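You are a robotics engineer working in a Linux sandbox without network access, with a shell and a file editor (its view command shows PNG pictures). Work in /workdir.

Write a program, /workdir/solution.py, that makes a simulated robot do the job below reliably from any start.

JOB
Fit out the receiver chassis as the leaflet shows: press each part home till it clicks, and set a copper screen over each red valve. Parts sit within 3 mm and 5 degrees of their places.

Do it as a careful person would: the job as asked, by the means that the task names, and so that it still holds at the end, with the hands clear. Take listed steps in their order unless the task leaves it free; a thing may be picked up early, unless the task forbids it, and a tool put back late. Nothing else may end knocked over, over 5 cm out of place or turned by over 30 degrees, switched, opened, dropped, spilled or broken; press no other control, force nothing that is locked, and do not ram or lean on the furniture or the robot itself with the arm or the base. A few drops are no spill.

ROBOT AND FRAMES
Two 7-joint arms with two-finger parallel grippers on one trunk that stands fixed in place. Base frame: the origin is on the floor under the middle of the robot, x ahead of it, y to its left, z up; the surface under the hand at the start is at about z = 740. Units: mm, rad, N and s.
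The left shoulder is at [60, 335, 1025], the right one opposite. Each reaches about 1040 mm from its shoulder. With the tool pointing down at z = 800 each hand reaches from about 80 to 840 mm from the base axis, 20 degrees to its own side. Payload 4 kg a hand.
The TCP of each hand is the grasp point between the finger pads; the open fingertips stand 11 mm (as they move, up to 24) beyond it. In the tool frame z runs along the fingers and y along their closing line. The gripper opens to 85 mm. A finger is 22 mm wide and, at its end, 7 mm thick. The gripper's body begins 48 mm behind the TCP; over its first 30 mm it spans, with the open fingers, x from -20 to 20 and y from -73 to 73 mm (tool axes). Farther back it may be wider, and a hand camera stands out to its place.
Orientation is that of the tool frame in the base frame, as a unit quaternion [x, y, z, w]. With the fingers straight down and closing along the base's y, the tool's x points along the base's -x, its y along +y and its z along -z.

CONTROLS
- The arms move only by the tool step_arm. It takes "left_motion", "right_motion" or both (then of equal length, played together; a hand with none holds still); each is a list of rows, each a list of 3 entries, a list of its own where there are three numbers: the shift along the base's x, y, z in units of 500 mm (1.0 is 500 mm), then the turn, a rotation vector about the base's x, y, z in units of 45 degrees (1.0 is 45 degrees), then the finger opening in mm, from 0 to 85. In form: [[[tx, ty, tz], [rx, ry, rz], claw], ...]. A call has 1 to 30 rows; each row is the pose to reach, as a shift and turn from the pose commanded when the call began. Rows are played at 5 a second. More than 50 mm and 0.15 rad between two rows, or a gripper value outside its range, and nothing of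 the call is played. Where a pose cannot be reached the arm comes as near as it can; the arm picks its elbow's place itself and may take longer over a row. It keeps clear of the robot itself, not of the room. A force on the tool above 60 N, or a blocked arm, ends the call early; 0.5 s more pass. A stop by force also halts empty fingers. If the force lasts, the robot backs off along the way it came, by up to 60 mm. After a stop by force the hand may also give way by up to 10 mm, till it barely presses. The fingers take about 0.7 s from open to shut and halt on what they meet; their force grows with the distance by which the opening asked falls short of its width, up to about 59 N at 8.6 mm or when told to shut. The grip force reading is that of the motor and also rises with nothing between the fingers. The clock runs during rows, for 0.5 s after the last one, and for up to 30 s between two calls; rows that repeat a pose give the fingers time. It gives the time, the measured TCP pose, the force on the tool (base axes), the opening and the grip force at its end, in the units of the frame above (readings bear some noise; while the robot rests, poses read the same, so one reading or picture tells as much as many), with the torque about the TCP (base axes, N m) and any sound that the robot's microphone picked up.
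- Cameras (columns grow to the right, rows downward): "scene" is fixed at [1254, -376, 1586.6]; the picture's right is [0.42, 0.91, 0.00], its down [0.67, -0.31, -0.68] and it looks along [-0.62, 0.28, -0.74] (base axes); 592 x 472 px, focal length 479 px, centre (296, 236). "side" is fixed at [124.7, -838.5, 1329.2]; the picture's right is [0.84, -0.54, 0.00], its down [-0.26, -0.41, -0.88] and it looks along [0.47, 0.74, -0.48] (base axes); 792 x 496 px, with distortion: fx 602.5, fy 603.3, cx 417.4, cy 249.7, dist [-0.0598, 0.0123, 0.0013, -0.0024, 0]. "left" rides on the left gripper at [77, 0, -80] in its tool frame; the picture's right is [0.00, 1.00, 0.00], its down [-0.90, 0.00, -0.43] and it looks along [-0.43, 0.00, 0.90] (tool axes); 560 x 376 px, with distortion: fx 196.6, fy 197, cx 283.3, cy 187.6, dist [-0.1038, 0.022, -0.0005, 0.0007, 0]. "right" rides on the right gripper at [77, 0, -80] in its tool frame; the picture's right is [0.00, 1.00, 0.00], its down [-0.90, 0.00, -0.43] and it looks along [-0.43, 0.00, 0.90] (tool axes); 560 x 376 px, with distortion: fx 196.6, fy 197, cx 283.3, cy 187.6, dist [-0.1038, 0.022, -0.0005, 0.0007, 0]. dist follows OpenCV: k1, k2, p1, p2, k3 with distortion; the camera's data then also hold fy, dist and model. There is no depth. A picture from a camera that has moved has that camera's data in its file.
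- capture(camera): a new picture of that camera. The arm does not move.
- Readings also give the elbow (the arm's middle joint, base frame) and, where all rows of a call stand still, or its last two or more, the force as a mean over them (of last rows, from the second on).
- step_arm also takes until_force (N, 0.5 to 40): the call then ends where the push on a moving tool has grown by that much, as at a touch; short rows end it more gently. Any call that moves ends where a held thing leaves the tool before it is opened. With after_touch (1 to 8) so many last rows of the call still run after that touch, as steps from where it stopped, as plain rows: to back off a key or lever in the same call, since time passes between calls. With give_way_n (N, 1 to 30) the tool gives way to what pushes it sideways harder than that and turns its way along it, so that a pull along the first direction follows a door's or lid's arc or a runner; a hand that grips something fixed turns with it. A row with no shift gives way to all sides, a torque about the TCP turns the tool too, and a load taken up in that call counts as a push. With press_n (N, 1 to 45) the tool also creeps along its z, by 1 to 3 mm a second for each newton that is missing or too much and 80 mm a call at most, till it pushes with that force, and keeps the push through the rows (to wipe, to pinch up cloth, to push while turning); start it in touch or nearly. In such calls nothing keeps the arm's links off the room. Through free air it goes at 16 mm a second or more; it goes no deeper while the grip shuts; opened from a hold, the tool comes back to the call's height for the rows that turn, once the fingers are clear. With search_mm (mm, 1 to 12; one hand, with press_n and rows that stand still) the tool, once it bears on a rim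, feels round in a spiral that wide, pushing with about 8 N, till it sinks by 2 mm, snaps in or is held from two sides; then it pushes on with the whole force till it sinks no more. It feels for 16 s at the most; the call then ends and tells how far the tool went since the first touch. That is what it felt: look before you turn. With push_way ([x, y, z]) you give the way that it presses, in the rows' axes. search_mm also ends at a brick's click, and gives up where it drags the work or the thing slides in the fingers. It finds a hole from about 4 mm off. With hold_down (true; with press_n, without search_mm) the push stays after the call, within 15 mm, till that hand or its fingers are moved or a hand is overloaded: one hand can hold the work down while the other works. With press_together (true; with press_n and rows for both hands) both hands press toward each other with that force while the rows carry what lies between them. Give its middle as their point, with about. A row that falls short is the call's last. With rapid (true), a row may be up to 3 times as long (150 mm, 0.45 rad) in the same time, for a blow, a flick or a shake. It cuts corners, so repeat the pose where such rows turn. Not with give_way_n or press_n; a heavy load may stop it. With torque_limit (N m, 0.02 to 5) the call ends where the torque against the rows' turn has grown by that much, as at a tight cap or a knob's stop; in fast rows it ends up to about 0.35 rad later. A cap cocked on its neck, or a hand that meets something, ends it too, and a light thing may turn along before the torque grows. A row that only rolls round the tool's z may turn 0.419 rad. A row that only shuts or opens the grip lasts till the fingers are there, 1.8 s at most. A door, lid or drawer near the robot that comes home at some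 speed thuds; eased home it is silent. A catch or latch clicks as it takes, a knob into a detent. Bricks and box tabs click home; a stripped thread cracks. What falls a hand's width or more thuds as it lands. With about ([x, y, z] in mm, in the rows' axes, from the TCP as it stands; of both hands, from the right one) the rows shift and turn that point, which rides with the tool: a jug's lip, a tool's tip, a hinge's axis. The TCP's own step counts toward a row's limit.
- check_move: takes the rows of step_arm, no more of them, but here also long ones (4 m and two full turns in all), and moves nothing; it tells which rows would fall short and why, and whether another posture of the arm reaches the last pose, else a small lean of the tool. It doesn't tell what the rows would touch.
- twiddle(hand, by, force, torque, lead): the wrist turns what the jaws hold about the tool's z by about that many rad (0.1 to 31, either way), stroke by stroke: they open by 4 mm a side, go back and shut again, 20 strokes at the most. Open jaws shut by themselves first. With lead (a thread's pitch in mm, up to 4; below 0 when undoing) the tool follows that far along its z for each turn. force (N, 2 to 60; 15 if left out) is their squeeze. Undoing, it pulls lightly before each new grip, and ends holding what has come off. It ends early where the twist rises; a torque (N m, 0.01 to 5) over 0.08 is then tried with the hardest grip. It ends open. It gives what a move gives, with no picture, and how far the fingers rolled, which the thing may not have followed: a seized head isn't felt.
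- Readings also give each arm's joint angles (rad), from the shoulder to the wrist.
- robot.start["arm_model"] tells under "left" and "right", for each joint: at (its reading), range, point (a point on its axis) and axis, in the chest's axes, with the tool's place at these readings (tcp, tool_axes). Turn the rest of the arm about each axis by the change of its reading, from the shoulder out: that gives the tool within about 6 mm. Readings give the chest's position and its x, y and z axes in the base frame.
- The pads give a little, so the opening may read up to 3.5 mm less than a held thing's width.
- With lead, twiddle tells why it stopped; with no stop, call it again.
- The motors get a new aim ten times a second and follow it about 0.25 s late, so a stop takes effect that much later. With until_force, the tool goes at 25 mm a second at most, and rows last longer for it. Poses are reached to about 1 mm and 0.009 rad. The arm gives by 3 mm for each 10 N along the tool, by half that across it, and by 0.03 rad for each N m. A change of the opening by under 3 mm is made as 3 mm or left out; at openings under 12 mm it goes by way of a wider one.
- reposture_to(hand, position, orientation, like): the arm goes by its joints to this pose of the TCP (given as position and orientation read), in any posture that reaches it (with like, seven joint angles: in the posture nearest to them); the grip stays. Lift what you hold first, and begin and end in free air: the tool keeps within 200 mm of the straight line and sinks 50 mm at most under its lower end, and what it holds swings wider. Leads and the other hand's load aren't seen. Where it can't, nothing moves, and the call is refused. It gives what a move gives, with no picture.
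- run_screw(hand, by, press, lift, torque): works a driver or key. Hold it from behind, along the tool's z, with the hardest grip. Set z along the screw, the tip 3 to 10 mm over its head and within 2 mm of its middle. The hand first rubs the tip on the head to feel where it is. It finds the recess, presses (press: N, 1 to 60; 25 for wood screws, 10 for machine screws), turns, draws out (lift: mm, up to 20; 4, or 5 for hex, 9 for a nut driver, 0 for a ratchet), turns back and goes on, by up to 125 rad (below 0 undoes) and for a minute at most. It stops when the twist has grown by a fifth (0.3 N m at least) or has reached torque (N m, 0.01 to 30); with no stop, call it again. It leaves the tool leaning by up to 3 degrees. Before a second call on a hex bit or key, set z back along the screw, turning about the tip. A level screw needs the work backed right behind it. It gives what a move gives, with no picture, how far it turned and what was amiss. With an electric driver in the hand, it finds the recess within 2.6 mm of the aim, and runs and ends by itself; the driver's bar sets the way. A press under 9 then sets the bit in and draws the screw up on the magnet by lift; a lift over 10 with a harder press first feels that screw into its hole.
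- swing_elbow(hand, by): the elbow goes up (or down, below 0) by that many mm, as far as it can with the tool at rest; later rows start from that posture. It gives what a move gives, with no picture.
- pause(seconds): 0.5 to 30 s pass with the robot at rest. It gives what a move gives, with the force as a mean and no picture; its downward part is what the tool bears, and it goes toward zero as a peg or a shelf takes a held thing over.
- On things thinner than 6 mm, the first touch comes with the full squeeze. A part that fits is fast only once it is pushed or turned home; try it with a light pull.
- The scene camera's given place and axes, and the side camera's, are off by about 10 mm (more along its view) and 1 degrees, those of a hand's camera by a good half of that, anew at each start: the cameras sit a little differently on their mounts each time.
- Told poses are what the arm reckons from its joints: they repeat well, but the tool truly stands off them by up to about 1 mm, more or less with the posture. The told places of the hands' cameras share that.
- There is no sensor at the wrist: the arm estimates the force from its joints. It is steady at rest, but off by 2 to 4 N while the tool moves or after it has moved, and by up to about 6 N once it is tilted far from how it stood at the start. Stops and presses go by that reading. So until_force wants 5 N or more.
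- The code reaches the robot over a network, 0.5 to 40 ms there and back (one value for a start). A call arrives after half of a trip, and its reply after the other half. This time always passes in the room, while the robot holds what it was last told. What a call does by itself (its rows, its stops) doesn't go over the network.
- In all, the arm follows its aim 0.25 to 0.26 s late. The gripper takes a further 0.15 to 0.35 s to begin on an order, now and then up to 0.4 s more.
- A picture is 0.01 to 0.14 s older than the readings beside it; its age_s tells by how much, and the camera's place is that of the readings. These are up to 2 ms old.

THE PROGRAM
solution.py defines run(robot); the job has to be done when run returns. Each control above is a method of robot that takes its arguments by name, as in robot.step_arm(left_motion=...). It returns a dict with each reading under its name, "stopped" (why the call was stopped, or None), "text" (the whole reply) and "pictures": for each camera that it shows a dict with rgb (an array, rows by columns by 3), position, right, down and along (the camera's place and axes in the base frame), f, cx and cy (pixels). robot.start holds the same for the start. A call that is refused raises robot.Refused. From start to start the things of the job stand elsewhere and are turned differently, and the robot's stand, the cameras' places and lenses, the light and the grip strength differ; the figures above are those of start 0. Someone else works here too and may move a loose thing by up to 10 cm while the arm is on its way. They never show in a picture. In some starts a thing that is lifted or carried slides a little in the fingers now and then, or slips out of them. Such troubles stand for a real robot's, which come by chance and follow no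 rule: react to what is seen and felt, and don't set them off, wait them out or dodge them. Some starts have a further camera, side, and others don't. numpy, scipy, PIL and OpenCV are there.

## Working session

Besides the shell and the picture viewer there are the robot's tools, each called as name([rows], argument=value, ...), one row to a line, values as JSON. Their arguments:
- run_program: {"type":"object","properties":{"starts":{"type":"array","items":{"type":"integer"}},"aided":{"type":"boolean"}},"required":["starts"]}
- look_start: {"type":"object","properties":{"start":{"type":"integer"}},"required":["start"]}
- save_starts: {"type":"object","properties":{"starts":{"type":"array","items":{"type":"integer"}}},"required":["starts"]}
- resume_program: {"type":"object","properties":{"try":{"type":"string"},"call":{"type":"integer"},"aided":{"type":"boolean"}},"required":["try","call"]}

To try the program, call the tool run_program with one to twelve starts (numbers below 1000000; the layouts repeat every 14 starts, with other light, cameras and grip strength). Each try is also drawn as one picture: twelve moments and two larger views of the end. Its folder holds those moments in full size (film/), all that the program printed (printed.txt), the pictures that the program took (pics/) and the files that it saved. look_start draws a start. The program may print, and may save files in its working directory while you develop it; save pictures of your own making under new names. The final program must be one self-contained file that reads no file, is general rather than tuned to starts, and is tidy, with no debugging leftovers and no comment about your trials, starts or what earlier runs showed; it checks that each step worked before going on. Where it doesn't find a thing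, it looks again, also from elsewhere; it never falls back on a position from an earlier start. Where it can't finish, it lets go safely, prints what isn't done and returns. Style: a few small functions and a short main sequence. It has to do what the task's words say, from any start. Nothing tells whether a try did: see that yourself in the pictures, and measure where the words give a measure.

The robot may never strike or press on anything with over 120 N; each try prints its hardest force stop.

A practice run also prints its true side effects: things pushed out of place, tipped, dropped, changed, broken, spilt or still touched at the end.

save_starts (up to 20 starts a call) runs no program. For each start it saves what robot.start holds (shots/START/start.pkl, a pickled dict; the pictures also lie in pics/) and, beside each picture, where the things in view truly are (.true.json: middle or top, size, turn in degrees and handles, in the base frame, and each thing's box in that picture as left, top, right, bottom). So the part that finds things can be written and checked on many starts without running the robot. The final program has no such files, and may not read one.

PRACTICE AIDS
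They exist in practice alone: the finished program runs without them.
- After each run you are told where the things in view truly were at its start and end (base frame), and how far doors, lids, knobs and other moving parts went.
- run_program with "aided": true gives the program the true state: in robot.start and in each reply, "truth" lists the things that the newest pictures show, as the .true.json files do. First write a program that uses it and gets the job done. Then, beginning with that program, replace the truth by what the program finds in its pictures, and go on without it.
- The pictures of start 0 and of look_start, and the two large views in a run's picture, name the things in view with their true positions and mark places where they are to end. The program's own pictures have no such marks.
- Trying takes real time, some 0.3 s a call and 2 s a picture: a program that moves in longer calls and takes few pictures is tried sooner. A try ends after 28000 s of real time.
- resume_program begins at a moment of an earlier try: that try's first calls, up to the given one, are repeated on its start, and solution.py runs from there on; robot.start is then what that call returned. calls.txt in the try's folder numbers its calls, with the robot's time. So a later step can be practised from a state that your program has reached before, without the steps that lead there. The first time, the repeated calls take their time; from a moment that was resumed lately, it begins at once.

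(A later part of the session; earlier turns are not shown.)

```bash
cd /workdir && cat src/k_act.py
```

```text
from j_look import *
from contextlib import suppress
from x_dev import only, spoil, drop

# ------------------------------------------------------------------ handling


def hover(arm, scene, part, tool, lift, balls):
    """Brings the hand above a tool pose."""
    joints, cost = postures(arm.hand, tool[None], lift)
    choices = easiest([raised(tool, lift)], joints, cost + 0.4 * np.abs(joints - arm.joints).max(-1))
    if not travel(arm, choices, balls, scene.obstacles(part, arm.hand)):
        raise Mishap('the hand did not get there')


def rise(arm, height):
    """Straight up, slowly at first; it goes on where a part slips out."""
    top = raised(arm.aim, height)
    if not (arm.move(raised(arm.aim, 14), step=4) and arm.move(top, step=15)) and 'left the tool' in arm.stopped:
        arm.move(top, step=10, until_force=10)


def bear(arm, tool, push, tare):
    """Bears down, giving way to side loads, till this force is reached or the part clicks or yields too far."""
    inward, deepest = level(heading(shoulder(arm.hand) - tool[:3, 3])), 8.
    for _ in range(16):
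        force, miss = arm.force - tare, tool[:3, 3] - arm.pose[:3, 3]
        if force[2] > 20:
            deepest = min(deepest, max(miss[2], -1) + 2.5)
        if arm.clicked or force[2] > push - 1 or miss[2] > deepest:
            break
        aside = (0.5 * (force - np.clip(force, -1.5, 1.5)) + 0.4 * miss) * [1, 1, 0]
        arm.move(pose(aside + min(5, 1 + 0.55 * (push - force[2])) * (0.25 * inward - UP)) @ arm.aim, step=3)
        note('    bear', push, 'CLICK' if arm.clicked else '', arm.pose[:3, 3] - tool[:3, 3], arm.force - tare, arm.aim[:3, 3] - tool[:3, 3], np.degrees(Rotation.from_matrix(arm.pose[:3, :3] @ tool[:3, :3].T).as_rotvec()))  # dev
    return arm.pose[2, 3] - tool[2, 3]


def ease(arm, tool):
    """Takes the load off the hand where it is."""
    arm.move(pose(arm.pose[:3, 3], tool[:3, :3]), step=6)
    note('    bear', 0, 'CLICK' if arm.clicked else '', arm.pose[:3, 3] - tool[:3, 3], arm.force, arm.aim[:3, 3] - tool[:3, 3], np.degrees(Rotation.from_matrix(arm.pose[:3, :3] @ tool[:3, :3].T).as_rotvec()))  # dev


def touch_down(arm, tool, clear):
    """Down toward a tool pose, slowly over the last stretch, till the hand meets something; gives the idle force reading."""
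    tare = arm.force
    if arm.move(raised(tool, clear), step=10, until_force=8):
        tare = arm.force
        arm.move(raised(tool, -4), step=2.5, until_force=6)
    note('  down', 'CLICK' if arm.clicked else '', arm.pose[:3, 3] - tool[:3, 3], arm.force - tare, tare, arm.width)  # dev
    return tare


def holding(arm, move):
    return arm.loaded and move.width - 3 < arm.width < move.width + 2.5


def grip(arm, scene, move, slack):
    """Goes to the part, looks at it closely, takes it and lifts it; the fingers may be held off their aim by the slack."""
    part, opening = move.part, move.width + 2 * FINGER_GAP
    lift = hover_height(part.kind, move.start, scene.obstacles(part))
    arm.move(claw=opening)
    hover(arm, scene, None, move.start @ move.grasp, lift, gripper_balls(opening))
    views = [see(arm)]
    if not arm.move(backed(move.start @ move.grasp), step=10, until_force=12):
        raise Mishap('something is in the way')
    part.pose = look_closely(scene, part, move.start, views + [see(arm)])
    tool = part.pose @ move.grasp
    planned, now = clearance(np.array([move.start @ move.grasp, tool]), gripper_balls(opening), scene.obstacles(part))
    if now < min(planned - 2.5, 0):
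        raise Mishap('no room for the fingers')
    arm.move(backed(tool))
    if not arm.move(tool, step=4, until_force=7) and norm(arm.pose[:3, 3] - tool[:3, 3]) > slack:
        note('  blocked', arm.pose[:3, 3] - tool[:3, 3], arm.force)  # dev
        arm.move(backed(tool), step=10)
        raise Mishap('the fingers met something')
    arm.move(claw=max(move.width - 13, 0), rest=4)
    note('  width', arm.width, arm.pose[:3, 3] - tool[:3, 3], arm.force)  # dev
    if not holding(arm, move):
        if not arm.loaded:
            scene.parts.remove(part)
            scene.blanks.append(part)
        arm.move(claw=max(opening, arm.width + 4), rest=4)
        raise Mishap('the fingers did not close on the part')
    arm.carrying = True
    arm.move(raised(arm.aim, 14), step=4)


def skim(arm, scene, part, choices, balls):
    """Carries a part low over the table and away from its edge, to above one of the choices; gives that one, or None."""
    inward = scene.chassis[:3, 0] * np.clip(170 - scene.inland(arm.pose[:3, 3]), 0, 150)
    for tool, joints in choices:
        route = low_route(arm.hand, arm.joints, polish(arm.hand, raised(tool, 35), joints), inward, balls, scene.obstacles(part, arm.hand))
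        if route:
            now, first, last = forward(arm.hand, np.array([arm.joints, route[0], route[-1]]))[:, 2, 3]
            note('  skim', len(route) - 1, first - now, last - tool[2, 3])  # dev
            if first < now + 2 or arm.move(raised(arm.aim, first - now), step=15):
                drop(arm, part, route)  # dev
                if follow(arm, route, raised(tool, last - tool[2, 3])):
                    return tool
            if arm.stopped:
                raise Mishap('the part slipped or met something')
    return None


def carry(arm, scene, move, goal):
    """Takes the held part to above the goal, turned as suits the arm best; gives the goal so turned."""
    part, kind = move.part, move.part.kind
    prisms = scene.obstacles(part, arm.hand)
    lift, tools = hover_height(kind, goal, prisms), rolls(kind, goal) @ move.grasp
    joints, cost = postures(arm.hand, tools, lift)
    cost = way_costs(arm.hand, kind, goal, move.grasp[None], move.width, prisms).T + cost - cost.min(1, keepdims=True, initial=99)
    choices = easiest(tools, joints, cost + 0.4 * np.abs(joints - arm.joints).max(-1))
    if not (holding(arm, move) and choices):
        raise Mishap('the way to its goal is barred' if holding(arm, move) else 'the part slipped')
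    balls = np.r_[gripper_balls(move.width), kind.balls(inv(move.grasp))]
    tool = skim(arm, scene, part, choices, balls)
    if tool is None:
        note('  HIGH ROUTE')  # dev
        tool = choices[0][0]
        rise(arm, hover_height(kind, arm.pose @ inv(move.grasp), prisms))
        hover(arm, scene, part, tool, lift, balls)
    if not holding(arm, move):
        raise Mishap('the part slipped')
    return tool @ inv(move.grasp)


def release(arm, scene, part):
    arm.carrying = False
    arm.move(claw=min(max(arm.width + 2 * FINGER_GAP, arm.claw), 85) if arm.loaded else None, rest=4)
    rise(arm, hover_height(part.kind, part.pose, scene.obstacles(part)))


def lay_down(arm, scene, move, goal):
    """Carries the held part to a resting pose, lowers it until it rests there, and lets go."""
    goal = carry(arm, scene, move, goal)
    tool = goal @ move.grasp
    touch_down(arm, tool, 15)
    ease(arm, tool)
    move.part.pose = goal
    release(arm, scene, move.part)


def feel_for_socket(arm, tool):
    """Feels round on the rim; gives the tool pose over the socket, or None with the hand back on the rim."""
    ease(arm, tool)
    found = not arm.move(rest=4, press_n=12, search_mm=5, push_way=[0, 0, -1]) and 'it sank' in arm.stopped
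    note('  search', 'CLICK' if arm.clicked else '', arm.pose[:3, 3] - tool[:3, 3], arm.force, arm.stopped[:160] if arm.stopped else None)  # dev
    if found or arm.clicked:
        return pose(np.r_[arm.pose[:2, 3], tool[2, 3]], tool[:3, :3])
    height = arm.pose[2, 3] - tool[2, 3]
    arm.move(raised(tool, height + 2), step=3)
    return None


def insert(arm, tool, place):
    """Lowers the held part into or over its socket and presses it home; False if it does not go in."""
    entry, screen, arm.clicked = place.rim - place.seat, place.kind is SCREEN, False
    tare = touch_down(arm, tool, (RED.length if screen else entry) + 10)
    touched = arm.pose[2, 3] - tool[2, 3]
    if not arm.loaded or touched > entry + 20:
        return False
    height = bear(arm, tool, 12, tare)
    inside = height < max(entry - 3, touched - 2.5)
    for attempt in range(2):
        if not (inside or arm.clicked):
            found = feel_for_socket(arm, tool)
            tool, inside = tool if found is None else found, found is not None
        if not arm.loaded:
            return False
        height = bear(arm, tool, 8 if screen else 42, tare)
        if arm.clicked or height < 3 or attempt:
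            break
        inside = False
    ease(arm, tool)
    return arm.clicked or inside or height < 3


def reach_over(arm, scene, part, grasps, opening, cost):
    """Brings the hand above a part in its socket, in the grasp and roll that suit best; gives that tool pose."""
    tools = rolls(part.kind, part.pose) @ grasps[:, None]
    cost = cost(tools) + angle_between(tools[..., :3, 1], arm.pose[:3, 1]) / 3
    cost += way_costs(arm.hand, part.kind, part.pose, grasps, opening - 2 * FINGER_GAP, scene.obstacles(part, arm.hand))
    if cost.min() == np.inf:
        raise Mishap('no room for the fingers at the socket')
    tool = tools[np.unravel_index(cost.argmin(), cost.shape)]
    arm.move(claw=opening, rest=3)
    hover(arm, scene, None, tool, hover_height(part.kind, part.pose, scene.obstacles(part)), gripper_balls(opening))
    return tool


def slant(tools):
    return angle_between(tools[..., :3, 2], -UP)


def press_top(arm, scene, part):
    """Presses on a part that stands in its socket, with the closed fingertips."""
    slants = np.radians([0, 15, -15, 30, -30])
    grasps = pose(part.kind.length * UP, turn_y(np.pi - slants)) @ pose(np.outer(np.sign(slants), [-9, 0, 0]) - fingertip(0) * UP)
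    tool = reach_over(arm, scene, part, grasps, 0., lambda tools: 5 * slant(tools))
    bear(arm, tool, 49, touch_down(arm, tool, 14))
    ease(arm, tool)
    rise(arm, hover_height(part.kind, part.pose, scene.obstacles(part)))


def straighten(arm, scene, part, lean):
    """Stands a leaning valve upright by closing the fingers on it along its lean."""
    grasps, weakness, width = side_grasps(part.kind)
    tool = reach_over(arm, scene, part, grasps, min(width + 2 * (FINGER_GAP + norm(lean) * part.kind.length), 70),
                      lambda tools: weakness[:, None] + 2 * slant(tools) + 12 * (1 - np.abs(tools[..., :3, 1] @ unit(lean))))
    if arm.move(tool, step=5, until_force=7):
        tare, arm.clicked = arm.force, False
        arm.move(claw=width - 13, rest=4)
        bear(arm, tool, 15, tare)
        ease(arm, tool)
        note('  straighten', arm.width, arm.pose[:3, 3] - tool[:3, 3], arm.force, tool[:3, 1] @ unit(lean), 'CLICK' if arm.clicked else '')  # dev
    release(arm, scene, part)


def true_up(arm, scene, part, views):
    """Looks at a fitted part from three more sides, and straightens it if it is a valve that leans."""
    for _ in range(3):
        lean = seat_lean(scene, part, views + view_spot(arm, scene, part.middle))
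        if part.fit < 0.25 or norm(lean) < 0.055:
            return
        with suppress(Mishap):
            straighten(arm, scene, part, lean)
        views = [see(arm)]


def inspect(arm, scene, part):
    """Checks that the chassis has not shifted and that a part stands upright in its socket."""
    views = [see(arm)]
    if scene.shifted_chassis(views) is not None:
        follow_chassis(arm, scene)
    if norm(seat_lean(scene, part, views)) > 0.05 or part.fit < 0.35:
        true_up(arm, scene, part, views)
    if part.fit < 0.25:
        raise Misfit('the part is not seen at its place')


def install(arm, scene, move, place):
    """Carries the held part to its place, seats it there and checks it."""
    part = move.part
    goal = carry(arm, scene, move, move.goal)
    above = arm.aim
    if not insert(arm, goal @ move.grasp, place):
        rise(arm, above[2, 3] - arm.aim[2, 3])
        raise Misfit('the part did not go in')
    spoil(arm, part, goal)  # dev
    part.pose = goal
    release(arm, scene, part)
    for _ in range(2):
        if not arm.clicked and part.kind is not SCREEN:
            press_top(arm, scene, part)
    if not arm.clicked and part.kind is not SCREEN:
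        raise Misfit('the part did not click')
    part.place = place
    inspect(arm, scene, part)


def let_go(arm, scene, move):
    """Frees the hand after a mishap; what it still holds is set down first."""
    part = move.part
    for goal in (resting_poses([arm.hand], scene, part, arm.pose[:3, 3]) + [move.start]) if holding(arm, move) else []:
        with suppress(Mishap):
            return lay_down(arm, scene, move, goal)
    if arm.carrying:
        arm.carrying, part.pose = False, arm.pose @ inv(move.grasp)
    if arm.loaded:
        arm.move(raised(arm.pose, TABLE - arm.pose[2, 3]), step=5, until_force=6)
        arm.move(claw=min(arm.width + 2 * FINGER_GAP, 85), rest=4)
    rise(arm, max(TABLE + 130 - arm.pose[2, 3], 15))


def perform(arms, scene, move, place):
    """Carries out one move, which ends in the place if one is given; then finds the part again unless it is seated."""
    arm, part = use(arms, scene, move.hand), move.part
    try:
        grip(arm, scene, move, (2.5 if place else 5) + scene.setbacks / 2)
        if place:
            return install(arm, scene, move, place)
        lay_down(arm, scene, move, move.goal)
        scene.detours += 1
    except Mishap as mishap:
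        note('  MISHAP', mishap)  # dev
        print(f'{part.kind.name}: {mishap}')
        scene.setbacks, part.place = scene.setbacks + 1, None
        let_go(arm, scene, move)
        if isinstance(mishap, Misfit):
            follow_chassis(arm, scene)
    part.fit = 0.
    look_near(arms, scene, part.middle)
    scene.parts = [each for each in scene.parts if each is not part or each.fit > 0]


def advance(arms, scene, place):
    """Makes the next move toward filling a place."""
    hands, goal = working_hands(arms), scene.seat(place)
    if scene.setbacks < 3 or not any(part.kind is place.kind for part in scene.loose()):
        look_everywhere(arms, scene, place.kind)
    parts = scene.occupants(place)[:1] or [part for part in scene.loose() if part.kind is place.kind]
    move = next_move(hands, scene, parts, goal if parts[0].kind is place.kind else None) if parts else None
    if move:
        note(move.part.kind.name, move.hand, 'fit' if move.goal is goal else 'detour', move.part.middle, 'axis', move.start[:3, 2] * 10, 'angle', np.degrees(np.arccos(-move.grasp[2, 2])) * np.sign(move.grasp[2, 0] + 1e-6), move.grasp[:3, 3], move.cost)  # dev
        return perform(arms, scene, move, place if move.goal is goal else None)
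    note('NO MOVE', place.kind.name, [part.middle for part in parts])  # dev
    scene.setbacks += 4
    for part in parts:
        look_near(arms, scene, part.middle)


def fill(arms, scene, place):
    """Gets a part of the right kind into a place; a screen only once its valve is in."""
    scene.setbacks = scene.detours = 0
    ready = all(scene.fitted(other) for other in PLACES[:PLACES.index(place)] if other.at == place.at)
    ready = ready and only(PLACES.index(place))  # dev
    while ready and scene.setbacks < 8 and not scene.fitted(place):
        try:
            advance(arms, scene, place)
        except Mishap as mishap:
            note('  MISHAP outside', mishap)  # dev
            print(f'{place.kind.name}: {mishap}')
            scene.setbacks += 2


def review(arms, scene):
    """Checks once more that the valves without a screen stand upright."""
    for part in scene.parts:
        if part.place and part.kind in (GOLD, CLEAR):
            with suppress(Mishap):
                true_up(nearest_arm(arms, scene, part.middle), scene, part, [])


def run(robot):
    arms = {hand: Arm(robot, hand) for hand in SIDE}
    try:
        scene = explore(robot, arms)
    except Mishap as mishap:
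        return print(f'Nothing was fitted: {mishap}.')
    for place in PLACES + PLACES:
        fill(arms, scene, place)
    review(arms, scene)
    for arm in arms.values():
        park(arm, scene.uncharted())
    undone = [place.kind.name for place in PLACES if not scene.fitted(place)]
    print('Not fitted: ' + ', '.join(undone) + '.' if undone else 'All parts are fitted.')
    note('done', undone)  # dev
```

```bash
cd /workdir && cat src/h_scene.py
```

```text
from g_parts import *

# --------------------------------------------------------------------- scene

TRAY_TOP = 748.
TRAY_HALF = np.array([150., 110.])
TRAY_RINGS = {1: [(100, 75, 19), (100, 0, 19), (5, 75, 19), (-90, 75, 19), (5, -75, 19)],
              -1: [(100, 0, 19), (100, -75, 19), (-89, 75, 12), (-89, -74, 10)]}
LEAFLET_HALF, LEAFLET_DEPTH, LEAFLET_SLOPE = 210., 152., 1.7
CHASSIS_BLOCKS = [((-5, 0), (100, 175), 0.), ((62, 122), (17, 38), 55.), ((62, 122), (26, 24), 50.)]
GOOD_FIT, POOR_FIT = 0.65, 0.48


class Place:
    """Where a part belongs: x and y on the chassis, the height of its seat, and its socket's height and width."""

    def __init__(self, kind, x, y, rim, width, seat=0.):
        self.kind, self.at, self.rim, self.width, self.seat = kind, (x, y), rim, width, seat


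STEPS = [  # as the leaflet numbers them, from 2 to 10
    [Place(LARGE_KNOB, -67, 78, 16, 12, 3), Place(SMALL_KNOB, -67, 10, 16, 12, 3), Place(SMALL_KNOB, -67, -46.2, 16, 12, 3)],
    [Place(FUSE, -67, -150, 14, 18), Place(LAMP, -67, -100, 10, 21)],
    [Place(CAPACITOR, 65, -30, 8, 37), Place(CAPACITOR, 65, -90, 8, 37)],
    [Place(CAN, 0, 30, 6.3, 50), Place(CAN, 0, -90, 6.3, 50)],
    [Place(BLUE, -67, 150, 9, 36), Place(GREEN, 0, 150, 9, 36)],
    [Place(RED, 0, 90, 9, 36), Place(RED, 0, -30, 9, 36)],
    [Place(SCREEN, 0, 90, 9, 36), Place(SCREEN, 0, -30, 9, 36)],
    [Place(GOLD, 0, -150, 9, 36)],
    [Place(CLEAR, 65, 30, 9, 36), Place(CLEAR, 65, -150, 9, 36)]]
PLACES = sum(STEPS, [])
UPRIGHT_ONLY = (CAN, LARGE_KNOB, SMALL_KNOB)


class Part:
    """A part and where it was last seen."""

    def __init__(self, kind, T):
        self.kind, self.pose, self.place, self.fit = kind, T, None, 0.

    @property
    def middle(self):
        return point(self.pose, self.kind.middle)

    @property
    def corners(self):
        return apply(self.pose, self.kind.hull)

    def prism(self):
        axis, radius = self.pose[:3, 2], self.kind.radius
        upright = abs(axis[2]) > 0.97
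        frame = on_table(*self.middle[:2], heading(self.pose[:3, 0] if upright and self.kind.square else axis), 0.)
        rounding = 0. if self.kind.square else radius * axis[2] ** 2
        half = np.array([self.kind.length / 2 * norm(axis[:2]) + radius * abs(axis[2]), radius])
        return prism(frame, 0, 0, self.corners[:, 2].max(), half - rounding, rounding)


def end_over_end(kind):
    return pose(2 * kind.middle, turn_y(np.pi))


def share(views, colours, points):
    """The chance that the points have one of the colours, as a mean over the views that show them."""
    total, count = 0., 1e-6
    for view in views:
        pixels, weight = view.project(points), 1e5 / norm(points - view.eye) ** 2
        total = total + weight * sum(view.lookup(view.chances[COLOUR_INDEX[colour]], pixels) / 255 for colour in colours)
        count = count + weight * view.lookup(view.clear, pixels)
    return total / (count + 0.1)


def fit_board(views, guesses, colour, edge, outward):
    """The level pose that has the colour on the inner side of a board's edge, and wood on the outer side."""
    def score(poses):
        inner, outer = (apply(poses, np.vstack([edge + side * d * outward for d in (3, 9)])) for side in (-1, 1))
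        return (share(views, [colour], inner) * share(views, ['wood'], outer)).mean(-1)
    best = evolve(score, guesses, np.array([5., 5., 0.]), 0.03 * UP, rounds=4)
    return best if score(best) > 0.1 else None


class Scene:
    """All that is known of the table."""

    def __init__(self, chassis):
        self.chassis, self.parts, self.trays, self.leaflet, self.table = chassis, [], {}, None, None
        self.busy_hand, self.setbacks, self.detours, self.blanks = None, 0, 0, []

    def uncharted(self, hand=None):
        """Obstacles to keep clear of where it is not known what stands there."""
        return self.obstacles(None, hand) + [prism(np.eye(4), 0, 0, TRAY_TOP + 90, (3000, 3000))]

    def chart(self, views):
        """Finds the table's outline, the trays and the leaflet."""
        cells = apply(self.chassis, grid(np.arange(-400, 500, 8), np.arange(-800, 800, 8), [TABLE - CHASSIS_TOP]))
        wood = (share(views, ['wood', 'tray'], cells) > 0.6).reshape(-1, 200).astype(np.uint8)
        labels = cv2.connectedComponents(cv2.morphologyEx(wood, cv2.MORPH_OPEN, np.ones((5, 5))))[1].ravel()
        self.table = cv2.convexHull(np.float32(cells[(labels > 0) & (np.bincount(labels)[labels] > 300), :2]))
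        along = np.linspace(-0.9, 0.9, 7)
        rim = np.r_[grid([-1, 1], along, [0]), grid(along, [-1, 1], [0])]
        for side in (1, -1):
            guess = self.chassis @ pose([0, 340 * side, TRAY_TOP - CHASSIS_TOP])
            near = sorted(views, key=lambda view: norm(view.eye - guess[:3, 3]))[:4]
            tray = fit_board(near, around(guess, 72, 9, np.arange(-16, 17, 4)), 'tray', rim * [*TRAY_HALF, 0], np.trunc(rim))
            if tray is not None:
                self.trays[side] = tray
        rise = unit(np.array([1, 0, LEAFLET_SLOPE]))
        rim = np.r_[grid([0], np.linspace(-0.95, 0.95, 15)), grid([20, 50, 80, 110], [-1, 1])]
        edge = rim[:, :1] * rise + rim[:, 1:] * [0, LEAFLET_HALF, 0]
        guess = self.chassis @ pose([220, 0, TABLE - CHASSIS_TOP])
        near = sorted(views, key=lambda view: norm(view.eye - guess[:3, 3]))[:8]
        self.leaflet = fit_board(near, around(guess, 63, 9, np.arange(-16, 17, 4)), 'white', edge,
                                 np.where(rim[:, :1] > 0, rim[:, 1:] * [0, 1, 0], [-1, 0, 0]))

    def inland(self, points):
        """How far points lie within the table's outline."""
        corners = self.table[:, 0]
        sides = unit(np.roll(corners, -1, 0) - corners)
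        return ((points[..., None, :2] - corners) * (sides[:, ::-1] * [-1, 1])).sum(-1).min(-1)

    def tray_edge(self, points):
        """How far points lie within a tray's outline."""
        depths = [(TRAY_HALF - np.abs(apply(inv(tray), points)[..., :2])).min(-1) for tray in self.trays.values()]
        return np.max(depths + [np.full(points.shape[:-1], -99.)], 0)

    def support(self, points):
        """Height of the table, tray or chassis under points."""
        local = apply(inv(self.chassis), points) - CHASSIS_MIDDLE
        return np.where((np.abs(local[..., :2]) < CHASSIS_HALF).all(-1), CHASSIS_TOP, np.where(self.tray_edge(points) > 0, TRAY_TOP, TABLE))

    def floor(self, spot, reach=25):
        """Lowest and highest level on which a thing can rest near a spot."""
        levels = self.support(spot + CUBE * reach)
        if self.support(spot[None]) == CHASSIS_TOP:
            return CHASSIS_TOP, CHASSIS_TOP + 30
        return levels.min(), levels[levels < CHASSIS_TOP].max(initial=TABLE)

    def uprights(self):
        """The chassis with its transformer, and the leaflet: pairs of a prism and its corners."""
        pairs = [(prism(self.chassis, *middle, top, half), apply(self.chassis, CUBE * [*half, top / 2 + 22] + [*middle, top / 2 - 22]))
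                 for middle, half, top in CHASSIS_BLOCKS]
        if self.leaflet is None:
            return pairs + [(prism(self.chassis, 290, 0, 150, (150, 280), slope=1.2), np.zeros((0, 3)))]
        half = LEAFLET_DEPTH / 2
        board = grid(np.linspace(0, LEAFLET_DEPTH, 6), np.linspace(-1, 1, 9) * LEAFLET_HALF) @ [[1, 0, LEAFLET_SLOPE], [0, 1, 0]]
        return pairs + [(prism(self.leaflet, half - 4, 0, half * LEAFLET_SLOPE, (half, LEAFLET_HALF + 5), slope=LEAFLET_SLOPE),
                         apply(self.leaflet, board))]

    def fixtures(self):
        """Prisms for the table, the robot's trunk, the chassis with its sockets, the leaflet and the trays."""
        prisms = [prism(np.eye(4), 0, 0, TABLE, (3000, 3000)), prism(np.eye(4), 0, 0, 1100, (90, 400))]
        prisms += [block for block, corners in self.uprights()]
        prisms += [prism(self.chassis, *place.at, place.rim, radius=place.width / 2) for place in PLACES]
        for side, tray in self.trays.items():
            prisms += [prism(tray, 0, 0, 0, TRAY_HALF + 1)] + [prism(tray, x, y, 8, radius=r) for x, y, r in TRAY_RINGS[side]]
        return prisms

    def obstacles(self, skip=None, hand=None):
        idle = [prism(np.eye(4), 220, -440 * SIDE[hand], 1500, radius=150)] if hand else []
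        return self.fixtures() + idle + [part.prism() for part in self.parts if part is not skip]

    def loose(self):
        return [part for part in self.parts if part.place is None]

    def missing(self):
        """The kinds of the parts that have not been found, once for each."""
        needed, known = [place.kind for place in PLACES], [part.kind for part in self.parts]
        return [kind for kind in KINDS for _ in range(needed.count(kind) - known.count(kind))]

    def seat(self, place):
        return self.chassis @ pose([*place.at, place.seat])

    def fitted(self, place):
        return any(part.place is place for part in self.parts)

    def occupants(self, place):
        """The loose parts that are in the way at a place."""
        axis = apply(self.seat(place), np.linspace(0, place.kind.length, 12)[:, None] * UP)
        return [part for part in self.loose() if distances(axis, [part.prism()]).min() < place.kind.radius - 2]

    def shifted_chassis(self, views):
        """The pose of the chassis if the views show that it has shifted, else None."""
        views = [view.without(part.corners for part in self.parts) for view in views]
        moved = fit_sockets(views, close_to(self.chassis), 1000)
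        before, after = (sum(len(agreeing_edges(view, T)[0]) for view in views) for T in (self.chassis, moved))
        shift = norm(apply(moved, WALL_FOOT) - apply(self.chassis, WALL_FOOT)).max()
        note('  chassis', moved[:3, 3] - self.chassis[:3, 3], shift, before, after)  # dev
        return moved if after > 1.3 * before + 25 and shift > 1.8 else None

    def bodies(self, skip=()):
        """All that can hide a part: the prisms, and the corners of each."""
        return zip(*self.uprights(), *[(part.prism(), part.corners) for part in self.parts if part not in skip])

    def unknown(self, view, thorough):
        """The view without the floor and without all that is known; for a thorough search it keeps the chassis's top and the labels."""
        labels = [apply(tray, CUBE * [12, 48, 0] - [140, 0, 0]) for tray in self.trays.values()]
        plate = [] if self.leaflet is None else [apply(self.leaflet, grid(np.linspace(5, 230, 5), np.linspace(-215, 215, 9), [3]))]
        chassis, *others = list(self.bodies())[1]
        view = view.without(others + plate + ([] if thorough else labels))
        beside = view.without([chassis]).clear
        if thorough:
            view.cover(beside, chassis[1::2], 1)
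        rays = view.rays()
        hits = view.eye + rays * (TABLE - view.eye[2]) / np.minimum(rays[..., 2:], -0.01)
        view.clear &= beside & cv2.resize(np.uint8(self.inland(hits) > 0), view.size)
        return view

    def sight(self, view, points, skip=()):
        """The view without the things that stand before any of these points."""
        rays = points[:, None] + np.arange(8, 200, 8)[:, None] * unit(view.eye - points)[:, None]
        prisms, bodies = self.bodies(skip)
        hiding = distances(rays.reshape(-1, 3), prisms).min(0) < -1
        return view.without(corners for corners, hides in zip(bodies, hiding) if hides)

    def best_views(self, views, points, skip=()):
        """The four views that show these points best."""
        def worth(view):
            return view.shows(points).mean() ** 2 / norm(view.eye - points.mean(0))
        views = [self.sight(view, points, skip) for view in sorted(views, key=worth)[-6:]]
        return [view for view in sorted(views, key=worth)[-4:] if worth(view) > 0]

    def settle(self, kind, T, views, skip=None, trust=0.5):
        """Refines the pose of a part at rest: level on one surface, unless it is seen to be propped on something."""
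        middle, down = point(T, kind.middle), np.abs(T[2, :3] * [1, 1, 1 if kind.square else 0.8]).argmax()
        floor = np.array(self.floor(middle))

        def lean(T):
            return np.delete(T[2, :3], down) if down == 2 or kind.square else T[2, 2:3]

        def near(T):
            return (point(T, kind.middle) - middle) * trust
        free = refine(kind, T, views, lambda T: np.r_[near(T), 4 * (kind.lowest(T) - np.clip(kind.lowest(T), *floor))])
        levels = np.array(self.floor(point(free, kind.middle), 8))
        base = levels[np.abs(levels - kind.lowest(free)).argmin() if levels[0] < CHASSIS_TOP else 0]
        height = base + (kind.length / 2 if down == 2 else kind.radius)
        flat = refine(kind, free, views, lambda T: np.r_[near(T), 7 * (point(T, kind.middle)[2] - height), 1000 * lean(T)], (3, 1.5))
        if norm(lean(free)) < 0.06 and kind.lowest(free) < base + 4:
            return flat
        propped = distances(Part(kind, free).corners, [each for each in self.obstacles(skip) if each[6] > base + 2]).min() < 4
        return free if quality(kind, free, views) > quality(kind, flat, views) + (0.02 if propped else 0.15) else flat

    def identify(self, kind, T, views, skip=None):
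        """The part in this pose, settled and with its ends the right way round."""
        views = self.best_views(views, Part(kind, T).corners, [skip])
        T = self.settle(kind, T, views, skip)
        if abs(T[2, 2]) < 0.7 and kind in (BLUE, GREEN):
            flipped = self.settle(kind, T @ pose(2 * kind.grip_zone.mean() * UP, turn_y(np.pi)), views, skip)
            T = max(T, flipped, key=lambda T: quality(kind, T, views))
        part = Part(kind, T @ end_over_end(kind) if upside_down(kind, T, views) else T)
        part.fit = quality(kind, part.pose, views)
        return part

    def seeds(self, kind, views):
        """Spots where the views show a kind's main colour, each with whether the part would stand there, the likeliest first."""
        xs, ys = (np.arange(low, high, 5.) for low, high in zip(self.table.min((0, 1)), self.table.max((0, 1))))
        cells = grid(xs, ys, [0]).reshape(len(xs), len(ys), 3)
        cells[..., 2] = self.support(cells)
        valid, seeds = (self.inland(cells) > -5) & np.any([norm(cells - view.eye) < 420 for view in views], 0), []
        for standing, height in ((False, kind.radius * (1 + kind.square)), (True, kind.length * (1 if kind.square else 0.7))):
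            chance = share(views, [list(COLOURS)[kind.main]], cells + UP * height) * valid
            chance = cv2.GaussianBlur(chance, (0, 0), kind.radius / 12)
            chance -= 0.8 * cv2.GaussianBlur(chance, (0, 0), kind.radius / 2.5)
            tops = (chance == cv2.dilate(chance, np.ones((9, 9)))) & (chance > 0.05)
            seeds += [(value, cell + UP * height, standing) for value, cell in zip(chance[tops], cells[tops])]
        return [seed[1:] for seed in sorted(seeds, key=lambda seed: -seed[0])[:10]]

    def candidates(self, kind, views, thorough):
        """Parts of this kind that the views suggest, each with a fit that is lessened by what speaks against it."""
        unknown, sure = [self.unknown(view, thorough) for view in views], None
        for spot, standing in self.seeds(kind, unknown):
            if sure and norm(spot - sure.middle) > kind.length:
                continue
            bare = self.best_views(unknown, spot + CUBE * [10, 10, 5])
            for T in guesses(kind, bare, spot, self.floor(spot), standing, thorough):
                part = self.identify(kind, T, views)
                part.fit = min(part.fit, quality(kind, part.pose, bare) + 0.1 + 0.1 * thorough) - self.doubt(part, bare, thorough)
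                sure = part if part.fit > GOOD_FIT else sure
                yield part

    def doubt(self, part, views, thorough):
        """What speaks against a find: poor sight of it, an unusual pose, or an empty grip there before."""
        kind, upright = part.kind, part.pose[2, 2] > 0.7
        shown = sum(view.shows(part.corners).mean() * np.clip(4.3 - norm(view.eye - part.middle) / 100, 0, 1) for view in views)
        part.shown = shown  # dev
        return (0.5 * max(1 + 0.5 * thorough - shown, 0) + thorough * (0.15 if kind is FUSE else 0.06)
                + 0.08 * (kind in (LAMP, FUSE) if upright else kind in UPRIGHT_ONLY)
                + 0.15 * sum(blank.kind is kind and norm(blank.middle - part.middle) < 45 for blank in self.blanks))

    def find(self, kind, views):
        """A part of this kind that is not known yet; None if none is seen."""
        found = list(self.candidates(kind, views, False))
        if all(part.fit < GOOD_FIT for part in found):
            found += self.candidates(kind, views, True)
        return max((part for part in found if part.fit > POOR_FIT), key=lambda part: part.fit, default=None)

    def take_stock(self, views):
        """Updates the loose parts that the views show well, and looks for the missing and the doubtful ones."""
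        doubtful = []
        for part in self.loose():
            plain = self.best_views(views, part.corners, [part])
            if sum(view.shows(part.corners).mean() for view in plain if norm(view.eye - part.middle) < 330) > 1.2:
                T = self.settle(part.kind, part.pose, plain, part)
                T = T @ end_over_end(CAN) if part.kind is CAN and upside_down(CAN, T, plain) else T
                part.pose, part.fit = T, quality(part.kind, T, plain)
                doubtful += [part] if part.fit < GOOD_FIT else []
        self.parts = [part for part in self.parts if part not in doubtful]
        for kind in self.missing():
            self.parts += filter(None, [self.find(kind, views)])
        for part in doubtful:
            if part.kind in self.missing() and part.fit > POOR_FIT and all(norm(part.middle - other.middle) > 15 for other in self.parts):
                self.parts.append(part)
```

```bash
cd /workdir && cat src/i_plan.py src/j_look.py
```

```text
from h_scene import *
from collections import namedtuple
from functools import cache

# ------------------------------------------------------------------ planning
# A grasp is the tool's pose in the part's frame.

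FINGER_GAP, BACK_OFF = 4.5, 45.
Move = namedtuple('Move', 'cost hand part start grasp width goal')


@cache
def side_grasps(kind):
    """Grasps across the part's widest stretch, their costs, and the width that the fingers meet."""
    zone, step = kind.grip_zone, 2.5 if kind.length < 40 else 5.
    angle, side, across, height = grid(np.radians(np.arange(0, 151, 15)), [-1, 1], np.arange(-7.5, 15, 2.5),
                                       np.arange(zone[0] - 5, zone[-1] + 5, step)).T
    tips = pose(np.c_[across, 0 * across, height], turn_y(np.pi - angle) @ turn_z((side > 0) * np.pi))
    x, _, z = np.moveaxis(apply(inv(tips), zone[:, None] * UP), -1, 0)
    covered = (np.abs(x) < 9) & (z < -2) & (z > -30)
    length = covered.sum(1)
    depth, off_centre = (np.where(covered, value, 0).sum(1) / np.maximum(length, 1) for value in (-z, np.abs(x)))
    cost = 2 * np.maximum(1 - length / min(22, len(zone)), 0) + np.maximum(9 - depth, 0) * 0.1 + np.maximum(off_centre - 4, 0) * 0.15
    grasps, balls = tips @ pose(-fingertip(2 * kind.radius) * UP), gripper_balls(2 * kind.radius)
    body = balls[balls[:, 2] < -25]
    x, y, z = np.moveaxis(apply(grasps, body[:, :3]), -1, 0)
    gap = (np.max([-x - kind.radius, np.abs(y) - kind.radius, z - kind.length], 0) - body[:, 3]).min(1)
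    keep = (length >= min(12, 0.45 * len(zone))) & ((angle > 0) | (side > 0)) & (gap > 0)
    return grasps[keep], cost[keep], 2 * kind.radius


@cache
def end_grasps(kind):
    """Grasps by the two ends, which only serve to lay a part elsewhere."""
    side, dip, across = grid([-1, 1], [3, 4.5, 6, 9], [-5, 0, 5]).T
    R = axes([1, 0, 0], np.outer(side, [0, 1, 0]))
    tools = pose(np.c_[dip - fingertip(min(kind.length, 80)), across, 0 * dip] + kind.middle, R)
    return tools, 3 + (9 - dip) * 0.15 + np.abs(across) * 0.1, kind.length


def rolls(kind, T):
    """The part's frame turned about its axis in the ways that make no difference to it."""
    if kind.square:
        return T @ pose(R=turn_z(np.arange(4) * np.pi / 2))
    angles = np.arange(0, 360, 15) if abs(T[2, 2]) > 0.6 else [0, -8, 8, -16, 16, -30, 30]
    return pose(T[:3, 3], axes(T[:3, 2], [1e-3, 0, -1]) @ turn_z(np.radians(angles)))


def backed(tool):
    return tool @ pose(-BACK_OFF * UP)


def hover_height(kind, T, prisms):
    """How far to lift a part so that it is clear of its neighbours."""
    prisms = np.array(prisms)
    near = prisms[(distances(point(T, kind.middle), prisms) < kind.length / 2 + 30) & (prisms[:, 7] == 0)]
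    return max(60., near[near[:, 6] < 1000, 6].max(initial=0) + 20 - kind.lowest(T))


def way_costs(hand, kind, T, grasps, width, prisms, least_gap=1.5):
    """For each grasp and each roll of a part in the pose T, how hard it is to have the hand there (inf: impossible)."""
    tools = rolls(kind, T) @ grasps[:, None]
    cost = np.full(tools.shape[:2], np.inf)
    fit = (tools[..., 2, 2] < -0.35) & (np.abs(tools[..., 2, 1]) < 0.55)
    if fit.any():
        cost[fit] = postures(hand, tools[fit], hover_height(kind, T, prisms))[1].min(1) + 3 * tools[fit, 2, 1] ** 2
    balls = gripper_balls(width + 2 * FINGER_GAP)
    balls += np.where(balls[:, 2:3] < -15, [0, 0, 0, 2], [0, 0, 0.7, 0])
    for shift in (0, BACK_OFF):
        fit = cost < np.inf
        if fit.any():
            gap = clearance(tools[fit] @ pose(-shift * UP), balls, prisms, 8.)
            cost[fit] += np.where(gap < least_gap, np.inf, np.maximum(7 - gap, 0) ** 2 * 0.06)
    return cost


def takes(hands, scene, part, family, least_gap):
    """For each hand (and each end of a screen), the more promising grasps of a family with their costs and rolls."""
    kind, found = part.kind, []
    grasps, weakness, width = family(kind)
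    for hand in hands if width + 2 * FINGER_GAP <= 85 else []:
        for T in [part.pose] + [part.pose @ end_over_end(kind)] * (kind is SCREEN):
            cost = way_costs(hand, kind, T, grasps, width, scene.obstacles(part, hand), least_gap)
            roll, cost = cost.argmin(1), cost.min(1) + weakness + RANDOM.random(len(cost)) * scene.setbacks
            order = np.argsort(cost)[:np.isfinite(cost).sum()]
            slants = grasps[order, 2, :3].round(3) @ [1, 10, 100]
            if len(order):
                k = np.concatenate([order[slants == slant][:6] for slant in set(slants)])
                found.append((cost[k], hand, rolls(kind, T)[roll[k]], grasps[k], width))
    return found


def cheapest(options, scene, part, goal):
    """The best move that begins with one of the takes and ends with the part at the goal; None if there is none."""
    moves = []
    for cost, hand, starts, grasps, width in options:
        cost = cost + way_costs(hand, part.kind, goal, grasps, width, scene.obstacles(part, hand)).min(1)
        cost += np.arccos(-grasps[:, 2, 2]) ** 2 * (goal[2, 2] > 0.9) + 0.3 * (hand != scene.busy_hand)
        k = cost.argmin()
        moves.append(Move(cost[k], hand, part, starts[k], grasps[k], width, goal))
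    return min((move for move in moves if move.cost < np.inf), key=lambda move: move.cost, default=None)


def edge_cost(scene, spots):
    """A part that is dropped near the table's edge may roll off it."""
    return np.maximum(160 - scene.inland(spots), 0) / 30


def resting_poses(hands, scene, part, toward):
    """Poses on free, flat spots from which the part is likely to be taken with ease, the best first."""
    kind, prisms, poses = part.kind, np.array(scene.obstacles(part)), []
    spots = apply(scene.chassis, grid(np.arange(-170, 260, 15), np.arange(-600, 601, 15), [0]))
    spots[:, 2] = scene.support(spots)
    room = distances(spots + 3 * UP, prisms[1:]) + 1e3 * (prisms[1:, 6] < spots[:, 2:] + 1)
    room = np.min([room.min(1), scene.inland(spots) - 35, np.abs(scene.tray_edge(spots))], 0)
    for hand in hands:
        reaches = [norm(spots[:, :2] - shoulder(each)[:2]) for each in (hand, min(hands, key=lambda h: norm(shoulder(h) - part.middle)))]
        cost = (np.abs(reaches[0] - 560) / 150 + np.maximum(reaches[1] - 640, 0) / 40 + norm(shoulder(hand) - toward) / 200
                + np.maximum(kind.length / 2 + 30 - room, 0) / 6 + norm(spots - part.middle) / 400 + edge_cost(scene, spots))
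        cost[(room < kind.length / 2 + 3) | (norm(spots - part.middle) < 40)] = np.inf
        for _ in range(3):
            spot, value = spots[cost.argmin()], cost.min()
            cost[norm(spots - spot) < 80] = np.inf
            back = heading(shoulder(hand) - spot)
            turns = [turn_z(back + yaw) @ turn_y(np.pi / 2) for yaw in (0, 0.7, -0.7)] if kind not in UPRIGHT_ONLY or part.pose[2, 2] < -0.3 else []
            for k, R in enumerate([turn_z(back)] * (kind not in (LAMP, FUSE)) + turns):
                T = pose(spot, R) @ pose(-kind.middle)
                poses.append((value + 0.2 * k, raised(T, spot[2] - kind.lowest(T))))
    return [T for value, T in sorted(poses, key=lambda entry: entry[0]) if value < np.inf]


def detour(hands, scene, part, goal, options):
    """A move to a resting pose from which the part can go on to the goal, if there is a goal."""
    best = None
    for T in resting_poses(hands, scene, part, part.middle if goal is None else goal[:3, 3]) if options else []:
        move = cheapest(options, scene, part, T)
        if move and goal is not None:
            here, part.pose = part.pose, T
            onward = cheapest(takes(hands, scene, part, side_grasps, 1.5), scene, part, goal)
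            part.pose, move = here, move._replace(cost=max(move.cost, onward.cost if onward else 50) + 1.5 + edge_cost(scene, T[:3, 3]) / 2)
        if move and (best is None or move.cost < best.cost - 0.3):
            best = move
        if best and best.cost < min(option[0].min() for option in options) + 3.5:
            break
    return best


def next_move(hands, scene, parts, goal):
    """The next move to get one of the parts to the goal (None: out of the way): that itself, a detour, or clearing a neighbour."""
    for least_gap in (1.5, -1.5, -5):
        options = {part: takes(hands, scene, part, side_grasps, least_gap) for part in parts}
        moves = [cheapest(options[part], scene, part, goal) for part in parts if goal is not None]
        if all(move is None or move.cost > 4.5 for move in moves):
            for part in parts if scene.detours < 3 else []:
                moves.append(detour(hands, scene, part, goal, options[part] + takes(hands, scene, part, end_grasps, least_gap)))
        if not any(moves):
            for other in sorted(scene.loose(), key=lambda other: norm(other.middle - parts[0].middle))[1:3]:
                if norm(other.middle - parts[0].middle) < 90 and scene.detours < 5:
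                    moves.append(detour(hands, scene, other, None, takes(hands, scene, other, side_grasps, least_gap)))
        if any(moves):
            return min(filter(None, moves), key=lambda move: move.cost)
    return None
from i_plan import *

# ------------------------------------------------------------------- looking

CALIBRATION_LOOKS = [(-70, 55, 200, 0), (0, -5, 195, 0), (0, -20, 215, 32), (90, -75, 200, 0)]
SURVEYS = [[(90, 250), (60, 490), (-150, 470), (-170, 230)],
           [(170, 90), (200, 370), (-30, 580), (-30, 350), (-190, 350), (-170, 80), (0, 80)]]


class Mishap(Exception):
    """A step did not work."""


class Misfit(Mishap):
    """A part did not go home in its socket."""


def use(arms, scene, hand):
    """The arm of this hand, with the other one out of its way."""
    for other in arms.values():
        if other.hand != hand and not park(other, scene.uncharted()):
            raise Mishap(f'the {other.hand} arm cannot get out of the way')
    scene.busy_hand = hand
    return arms[hand]


def working_hands(arms):
    return [hand for hand, arm in arms.items() if arm.wood is not None]


def nearest_arm(arms, scene, spot):
    return use(arms, scene, min(working_hands(arms), key=lambda hand: norm(shoulder(hand) - spot) - 150 * (hand == scene.busy_hand)))


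def survey(arm, scene, spots, sides):
    """Pictures of the table from high above."""
    views = [go_look(arm, point(scene.chassis, [x, y * side, -30]), 250, scene.uncharted(arm.hand)) for side in sides for x, y in spots]
    return [view for view in views if view]


def view_sockets(arm, scene, further):
    """Pictures of the chassis from several sides."""
    side = SIDE[arm.hand]
    views = [go_look(arm, point(scene.chassis, [-20, y * side, 0]), distance + further, scene.uncharted(arm.hand),
                     np.radians(yaw) * side, slant) for y, yaw, distance, slant in CALIBRATION_LOOKS]
    return [view for view in views if view]


def find_chassis(robot, arms):
    """The scene with the chassis placed by its sockets, and the picture that showed them."""
    views = [View(picture) for picture in robot.start['pictures'].values()]
    for attempt in range(5):
        scene = Scene(spot_chassis(views))
        arm = use(arms, scene, min(arms, key=lambda hand: norm(shoulder(hand) - scene.chassis[:3, 3])))
        view = go_look(arm, scene.chassis[:3, 3], 230 + 40 * (attempt % 2), scene.uncharted(arm.hand), slant=10 * attempt)
        if view:
            views.append(view)
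            scene.chassis = locate_sockets(view, [scene.chassis, spot_chassis([view])])
            note('chassis', scene.chassis[:3, 3], len(sight_sockets(view, scene.chassis)[0]))  # dev
            if len(sight_sockets(view, scene.chassis)[0]) > 250 - 20 * attempt:
                return scene, view
    raise Mishap('the chassis was not found')


def explore(robot, arms):
    """Calibrates the hand cameras on the chassis and finds what is on the table."""
    scene, view = find_chassis(robot, arms)
    hands = [view.hand] + [hand for hand in arms if hand != view.hand and norm(shoulder(hand) - scene.chassis[:3, 3]) < 900]
    views = [view]
    for attempt in range(2):
        for hand in hands:
            arm, side = use(arms, scene, hand), SIDE[hand]
            views += view_sockets(arm, scene, 30 * attempt)
            views += survey(arm, scene, SURVEYS[attempt], [side] if len(hands) > 1 else [-side, side])
        trims, scene.chassis, sound = calibrate(views, scene.chassis)
        if sound:
            break
    else:
        raise Mishap('the cameras could not be calibrated on the chassis')
    for hand, trim in trims.items():
        own = [mask_gripper(view.correct(trim)) for view in views if view.hand == hand]
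        arms[hand].trim, arms[hand].wood = trim, wood_tone(own, scene.chassis)
        for view in own:
            classify(view, arms[hand].wood)
    scene.chart(views)
    scene.take_stock(views)
    for kind in scene.missing():
        look_everywhere(arms, scene, kind)
    keep('scene', None, scene.chassis, views, scene=(scene.trays, scene.leaflet, scene.table), parts=[(p.kind.name, p.pose) for p in scene.parts], trims=trims)  # dev
    note('explored', scene.chassis[:3, 3], np.degrees(heading(scene.chassis[:3, 0])), list(scene.trays), scene.leaflet is not None, 'missing', [k.name for k in scene.missing()], np.array([p.fit * 10 for p in scene.parts]))  # dev
    return scene


def follow_chassis(arm, scene):
    """Looks at the sockets again and, if the chassis has shifted, moves it and its fitted parts in the scene."""
    views = view_sockets(arm, scene, 40)
    moved = scene.shifted_chassis(views) if views else None
    keep('follow', None, scene.chassis, views)  # dev
    if moved is not None:
        note('  CHASSIS MOVED')  # dev
        for part in scene.parts:
            part.pose = moved @ inv(scene.chassis) @ part.pose if part.place else part.pose
        scene.chassis = moved


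def see(arm):
    return classify(arm.look(), arm.wood)


def view_spot(arm, scene, spot):
    """Pictures of a spot from three sides."""
    spot, outward = np.r_[spot[:2], scene.support(spot[None]) + 15], heading(spot - shoulder(arm.hand))
    views = [go_look(arm, spot + 65 * level(outward + angle), 230, scene.uncharted(arm.hand)) for angle in (-1.8, np.pi, 1.8)]
    return [classify(view, arm.wood) for view in views if view]


def look_near(arms, scene, spot):
    """Takes stock of what lies around a spot."""
    views = view_spot(nearest_arm(arms, scene, spot), scene, spot)
    known = list(scene.parts)  # dev
    if views:
        scene.take_stock(views)
    for part in scene.parts:  # dev
        if part not in known or norm(part.middle - spot) < 30:  # dev
            keep('again', part.kind, part.pose, views)  # dev
            note('  near:', part.kind.name, part.middle, part.pose[:3, 2] * 10, part.fit, truth_of(part.kind, part.pose))  # dev
    note('  looked', len(views), 'missing', [k.name for k in scene.missing()])  # dev


def look_everywhere(arms, scene, kind):
    """Surveys the whole table again, from new places first, until no part of this kind is missing."""
    hands = working_hands(arms)
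    for spots in SURVEYS[::-1]:
        for hand in sorted(hands, key=lambda hand: hand != scene.busy_hand):
            if kind in scene.missing():
                arm = use(arms, scene, hand)
                views = survey(arm, scene, spots, [SIDE[hand]] if len(hands) > 1 else [-1, 1])
                scene.take_stock([classify(view, arm.wood) for view in views])
                note('everywhere; missing', [k.name for k in scene.missing()])  # dev


def look_closely(scene, part, T, views):
    """The pose of a part, expected at T, as close views show it."""
    kind, views = part.kind, scene.best_views(views, part.corners, [part])
    found = scene.settle(kind, T, views, part)
    matching, seen = agreement(kind, T, views)
    keep('close', kind, found, views, nominal=T)  # dev
    note('  close', point(found, kind.middle) - part.middle, np.degrees(angle_between(found[:3, 2], T[:3, 2])), 'q', quality(kind, found, views), matching / seen, truth_of(kind, found))  # dev
    fit, shift = quality(kind, found, views), point(found, kind.middle) - part.middle
    if fit < POOR_FIT and part.fit > GOOD_FIT - 0.03 * scene.setbacks and matching > 0.4 * seen / (1 + 0.4 * scene.setbacks):
        return T
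    if fit < (GOOD_FIT if norm(shift) > 5 else POOR_FIT):
        raise Mishap('the part is not where it was')
    trust = 1 if norm(shift) > 5 else 0.2 if T[2, 2] > 0.99 else 0.6 if fit > part.fit - 0.12 else 0.3
    return pose((trust - 1) * shift) @ (found if kind.square else pose(found[:3, 3], axes(found[:3, 2], T[:3, 0])))


def seat_lean(scene, part, views):
    """The way that a fitted valve leans, in radians; for any part, notes how well the views show it at its place."""
    seat, kind = scene.seat(part.place), part.kind
    views = scene.best_views(views, part.corners, [part])

    def score(poses):
        poses[:, :3, 3] = seat[:3, 3]
        matching, seen = agreement(kind, poses, views)
        return matching - 0.25 * seen
    starts = [seat] + [evolve(score, seat[None], 0., np.array([0.08, 0.08, 0.]), rounds=4)] * (kind in VALVES)
    fits = [refine(kind, T, views, lambda T: (T[:3, 3] - seat[:3, 3]) * [8, 8, 4], (5, 3, 2, 1.5)) for T in starts]
    part.fit, T = max(((quality(kind, T, views), T) for T in fits), key=lambda fit: fit[0])
    keep('seat', kind, T, views, seat=seat)  # dev
    note('  seat', len(views), 'tilt', np.degrees(T[:2, 2]), 'q', part.fit, truth_of(kind, seat))  # dev
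    return T[:3, 2] * [1, 1, 0] * (kind in VALVES)
```

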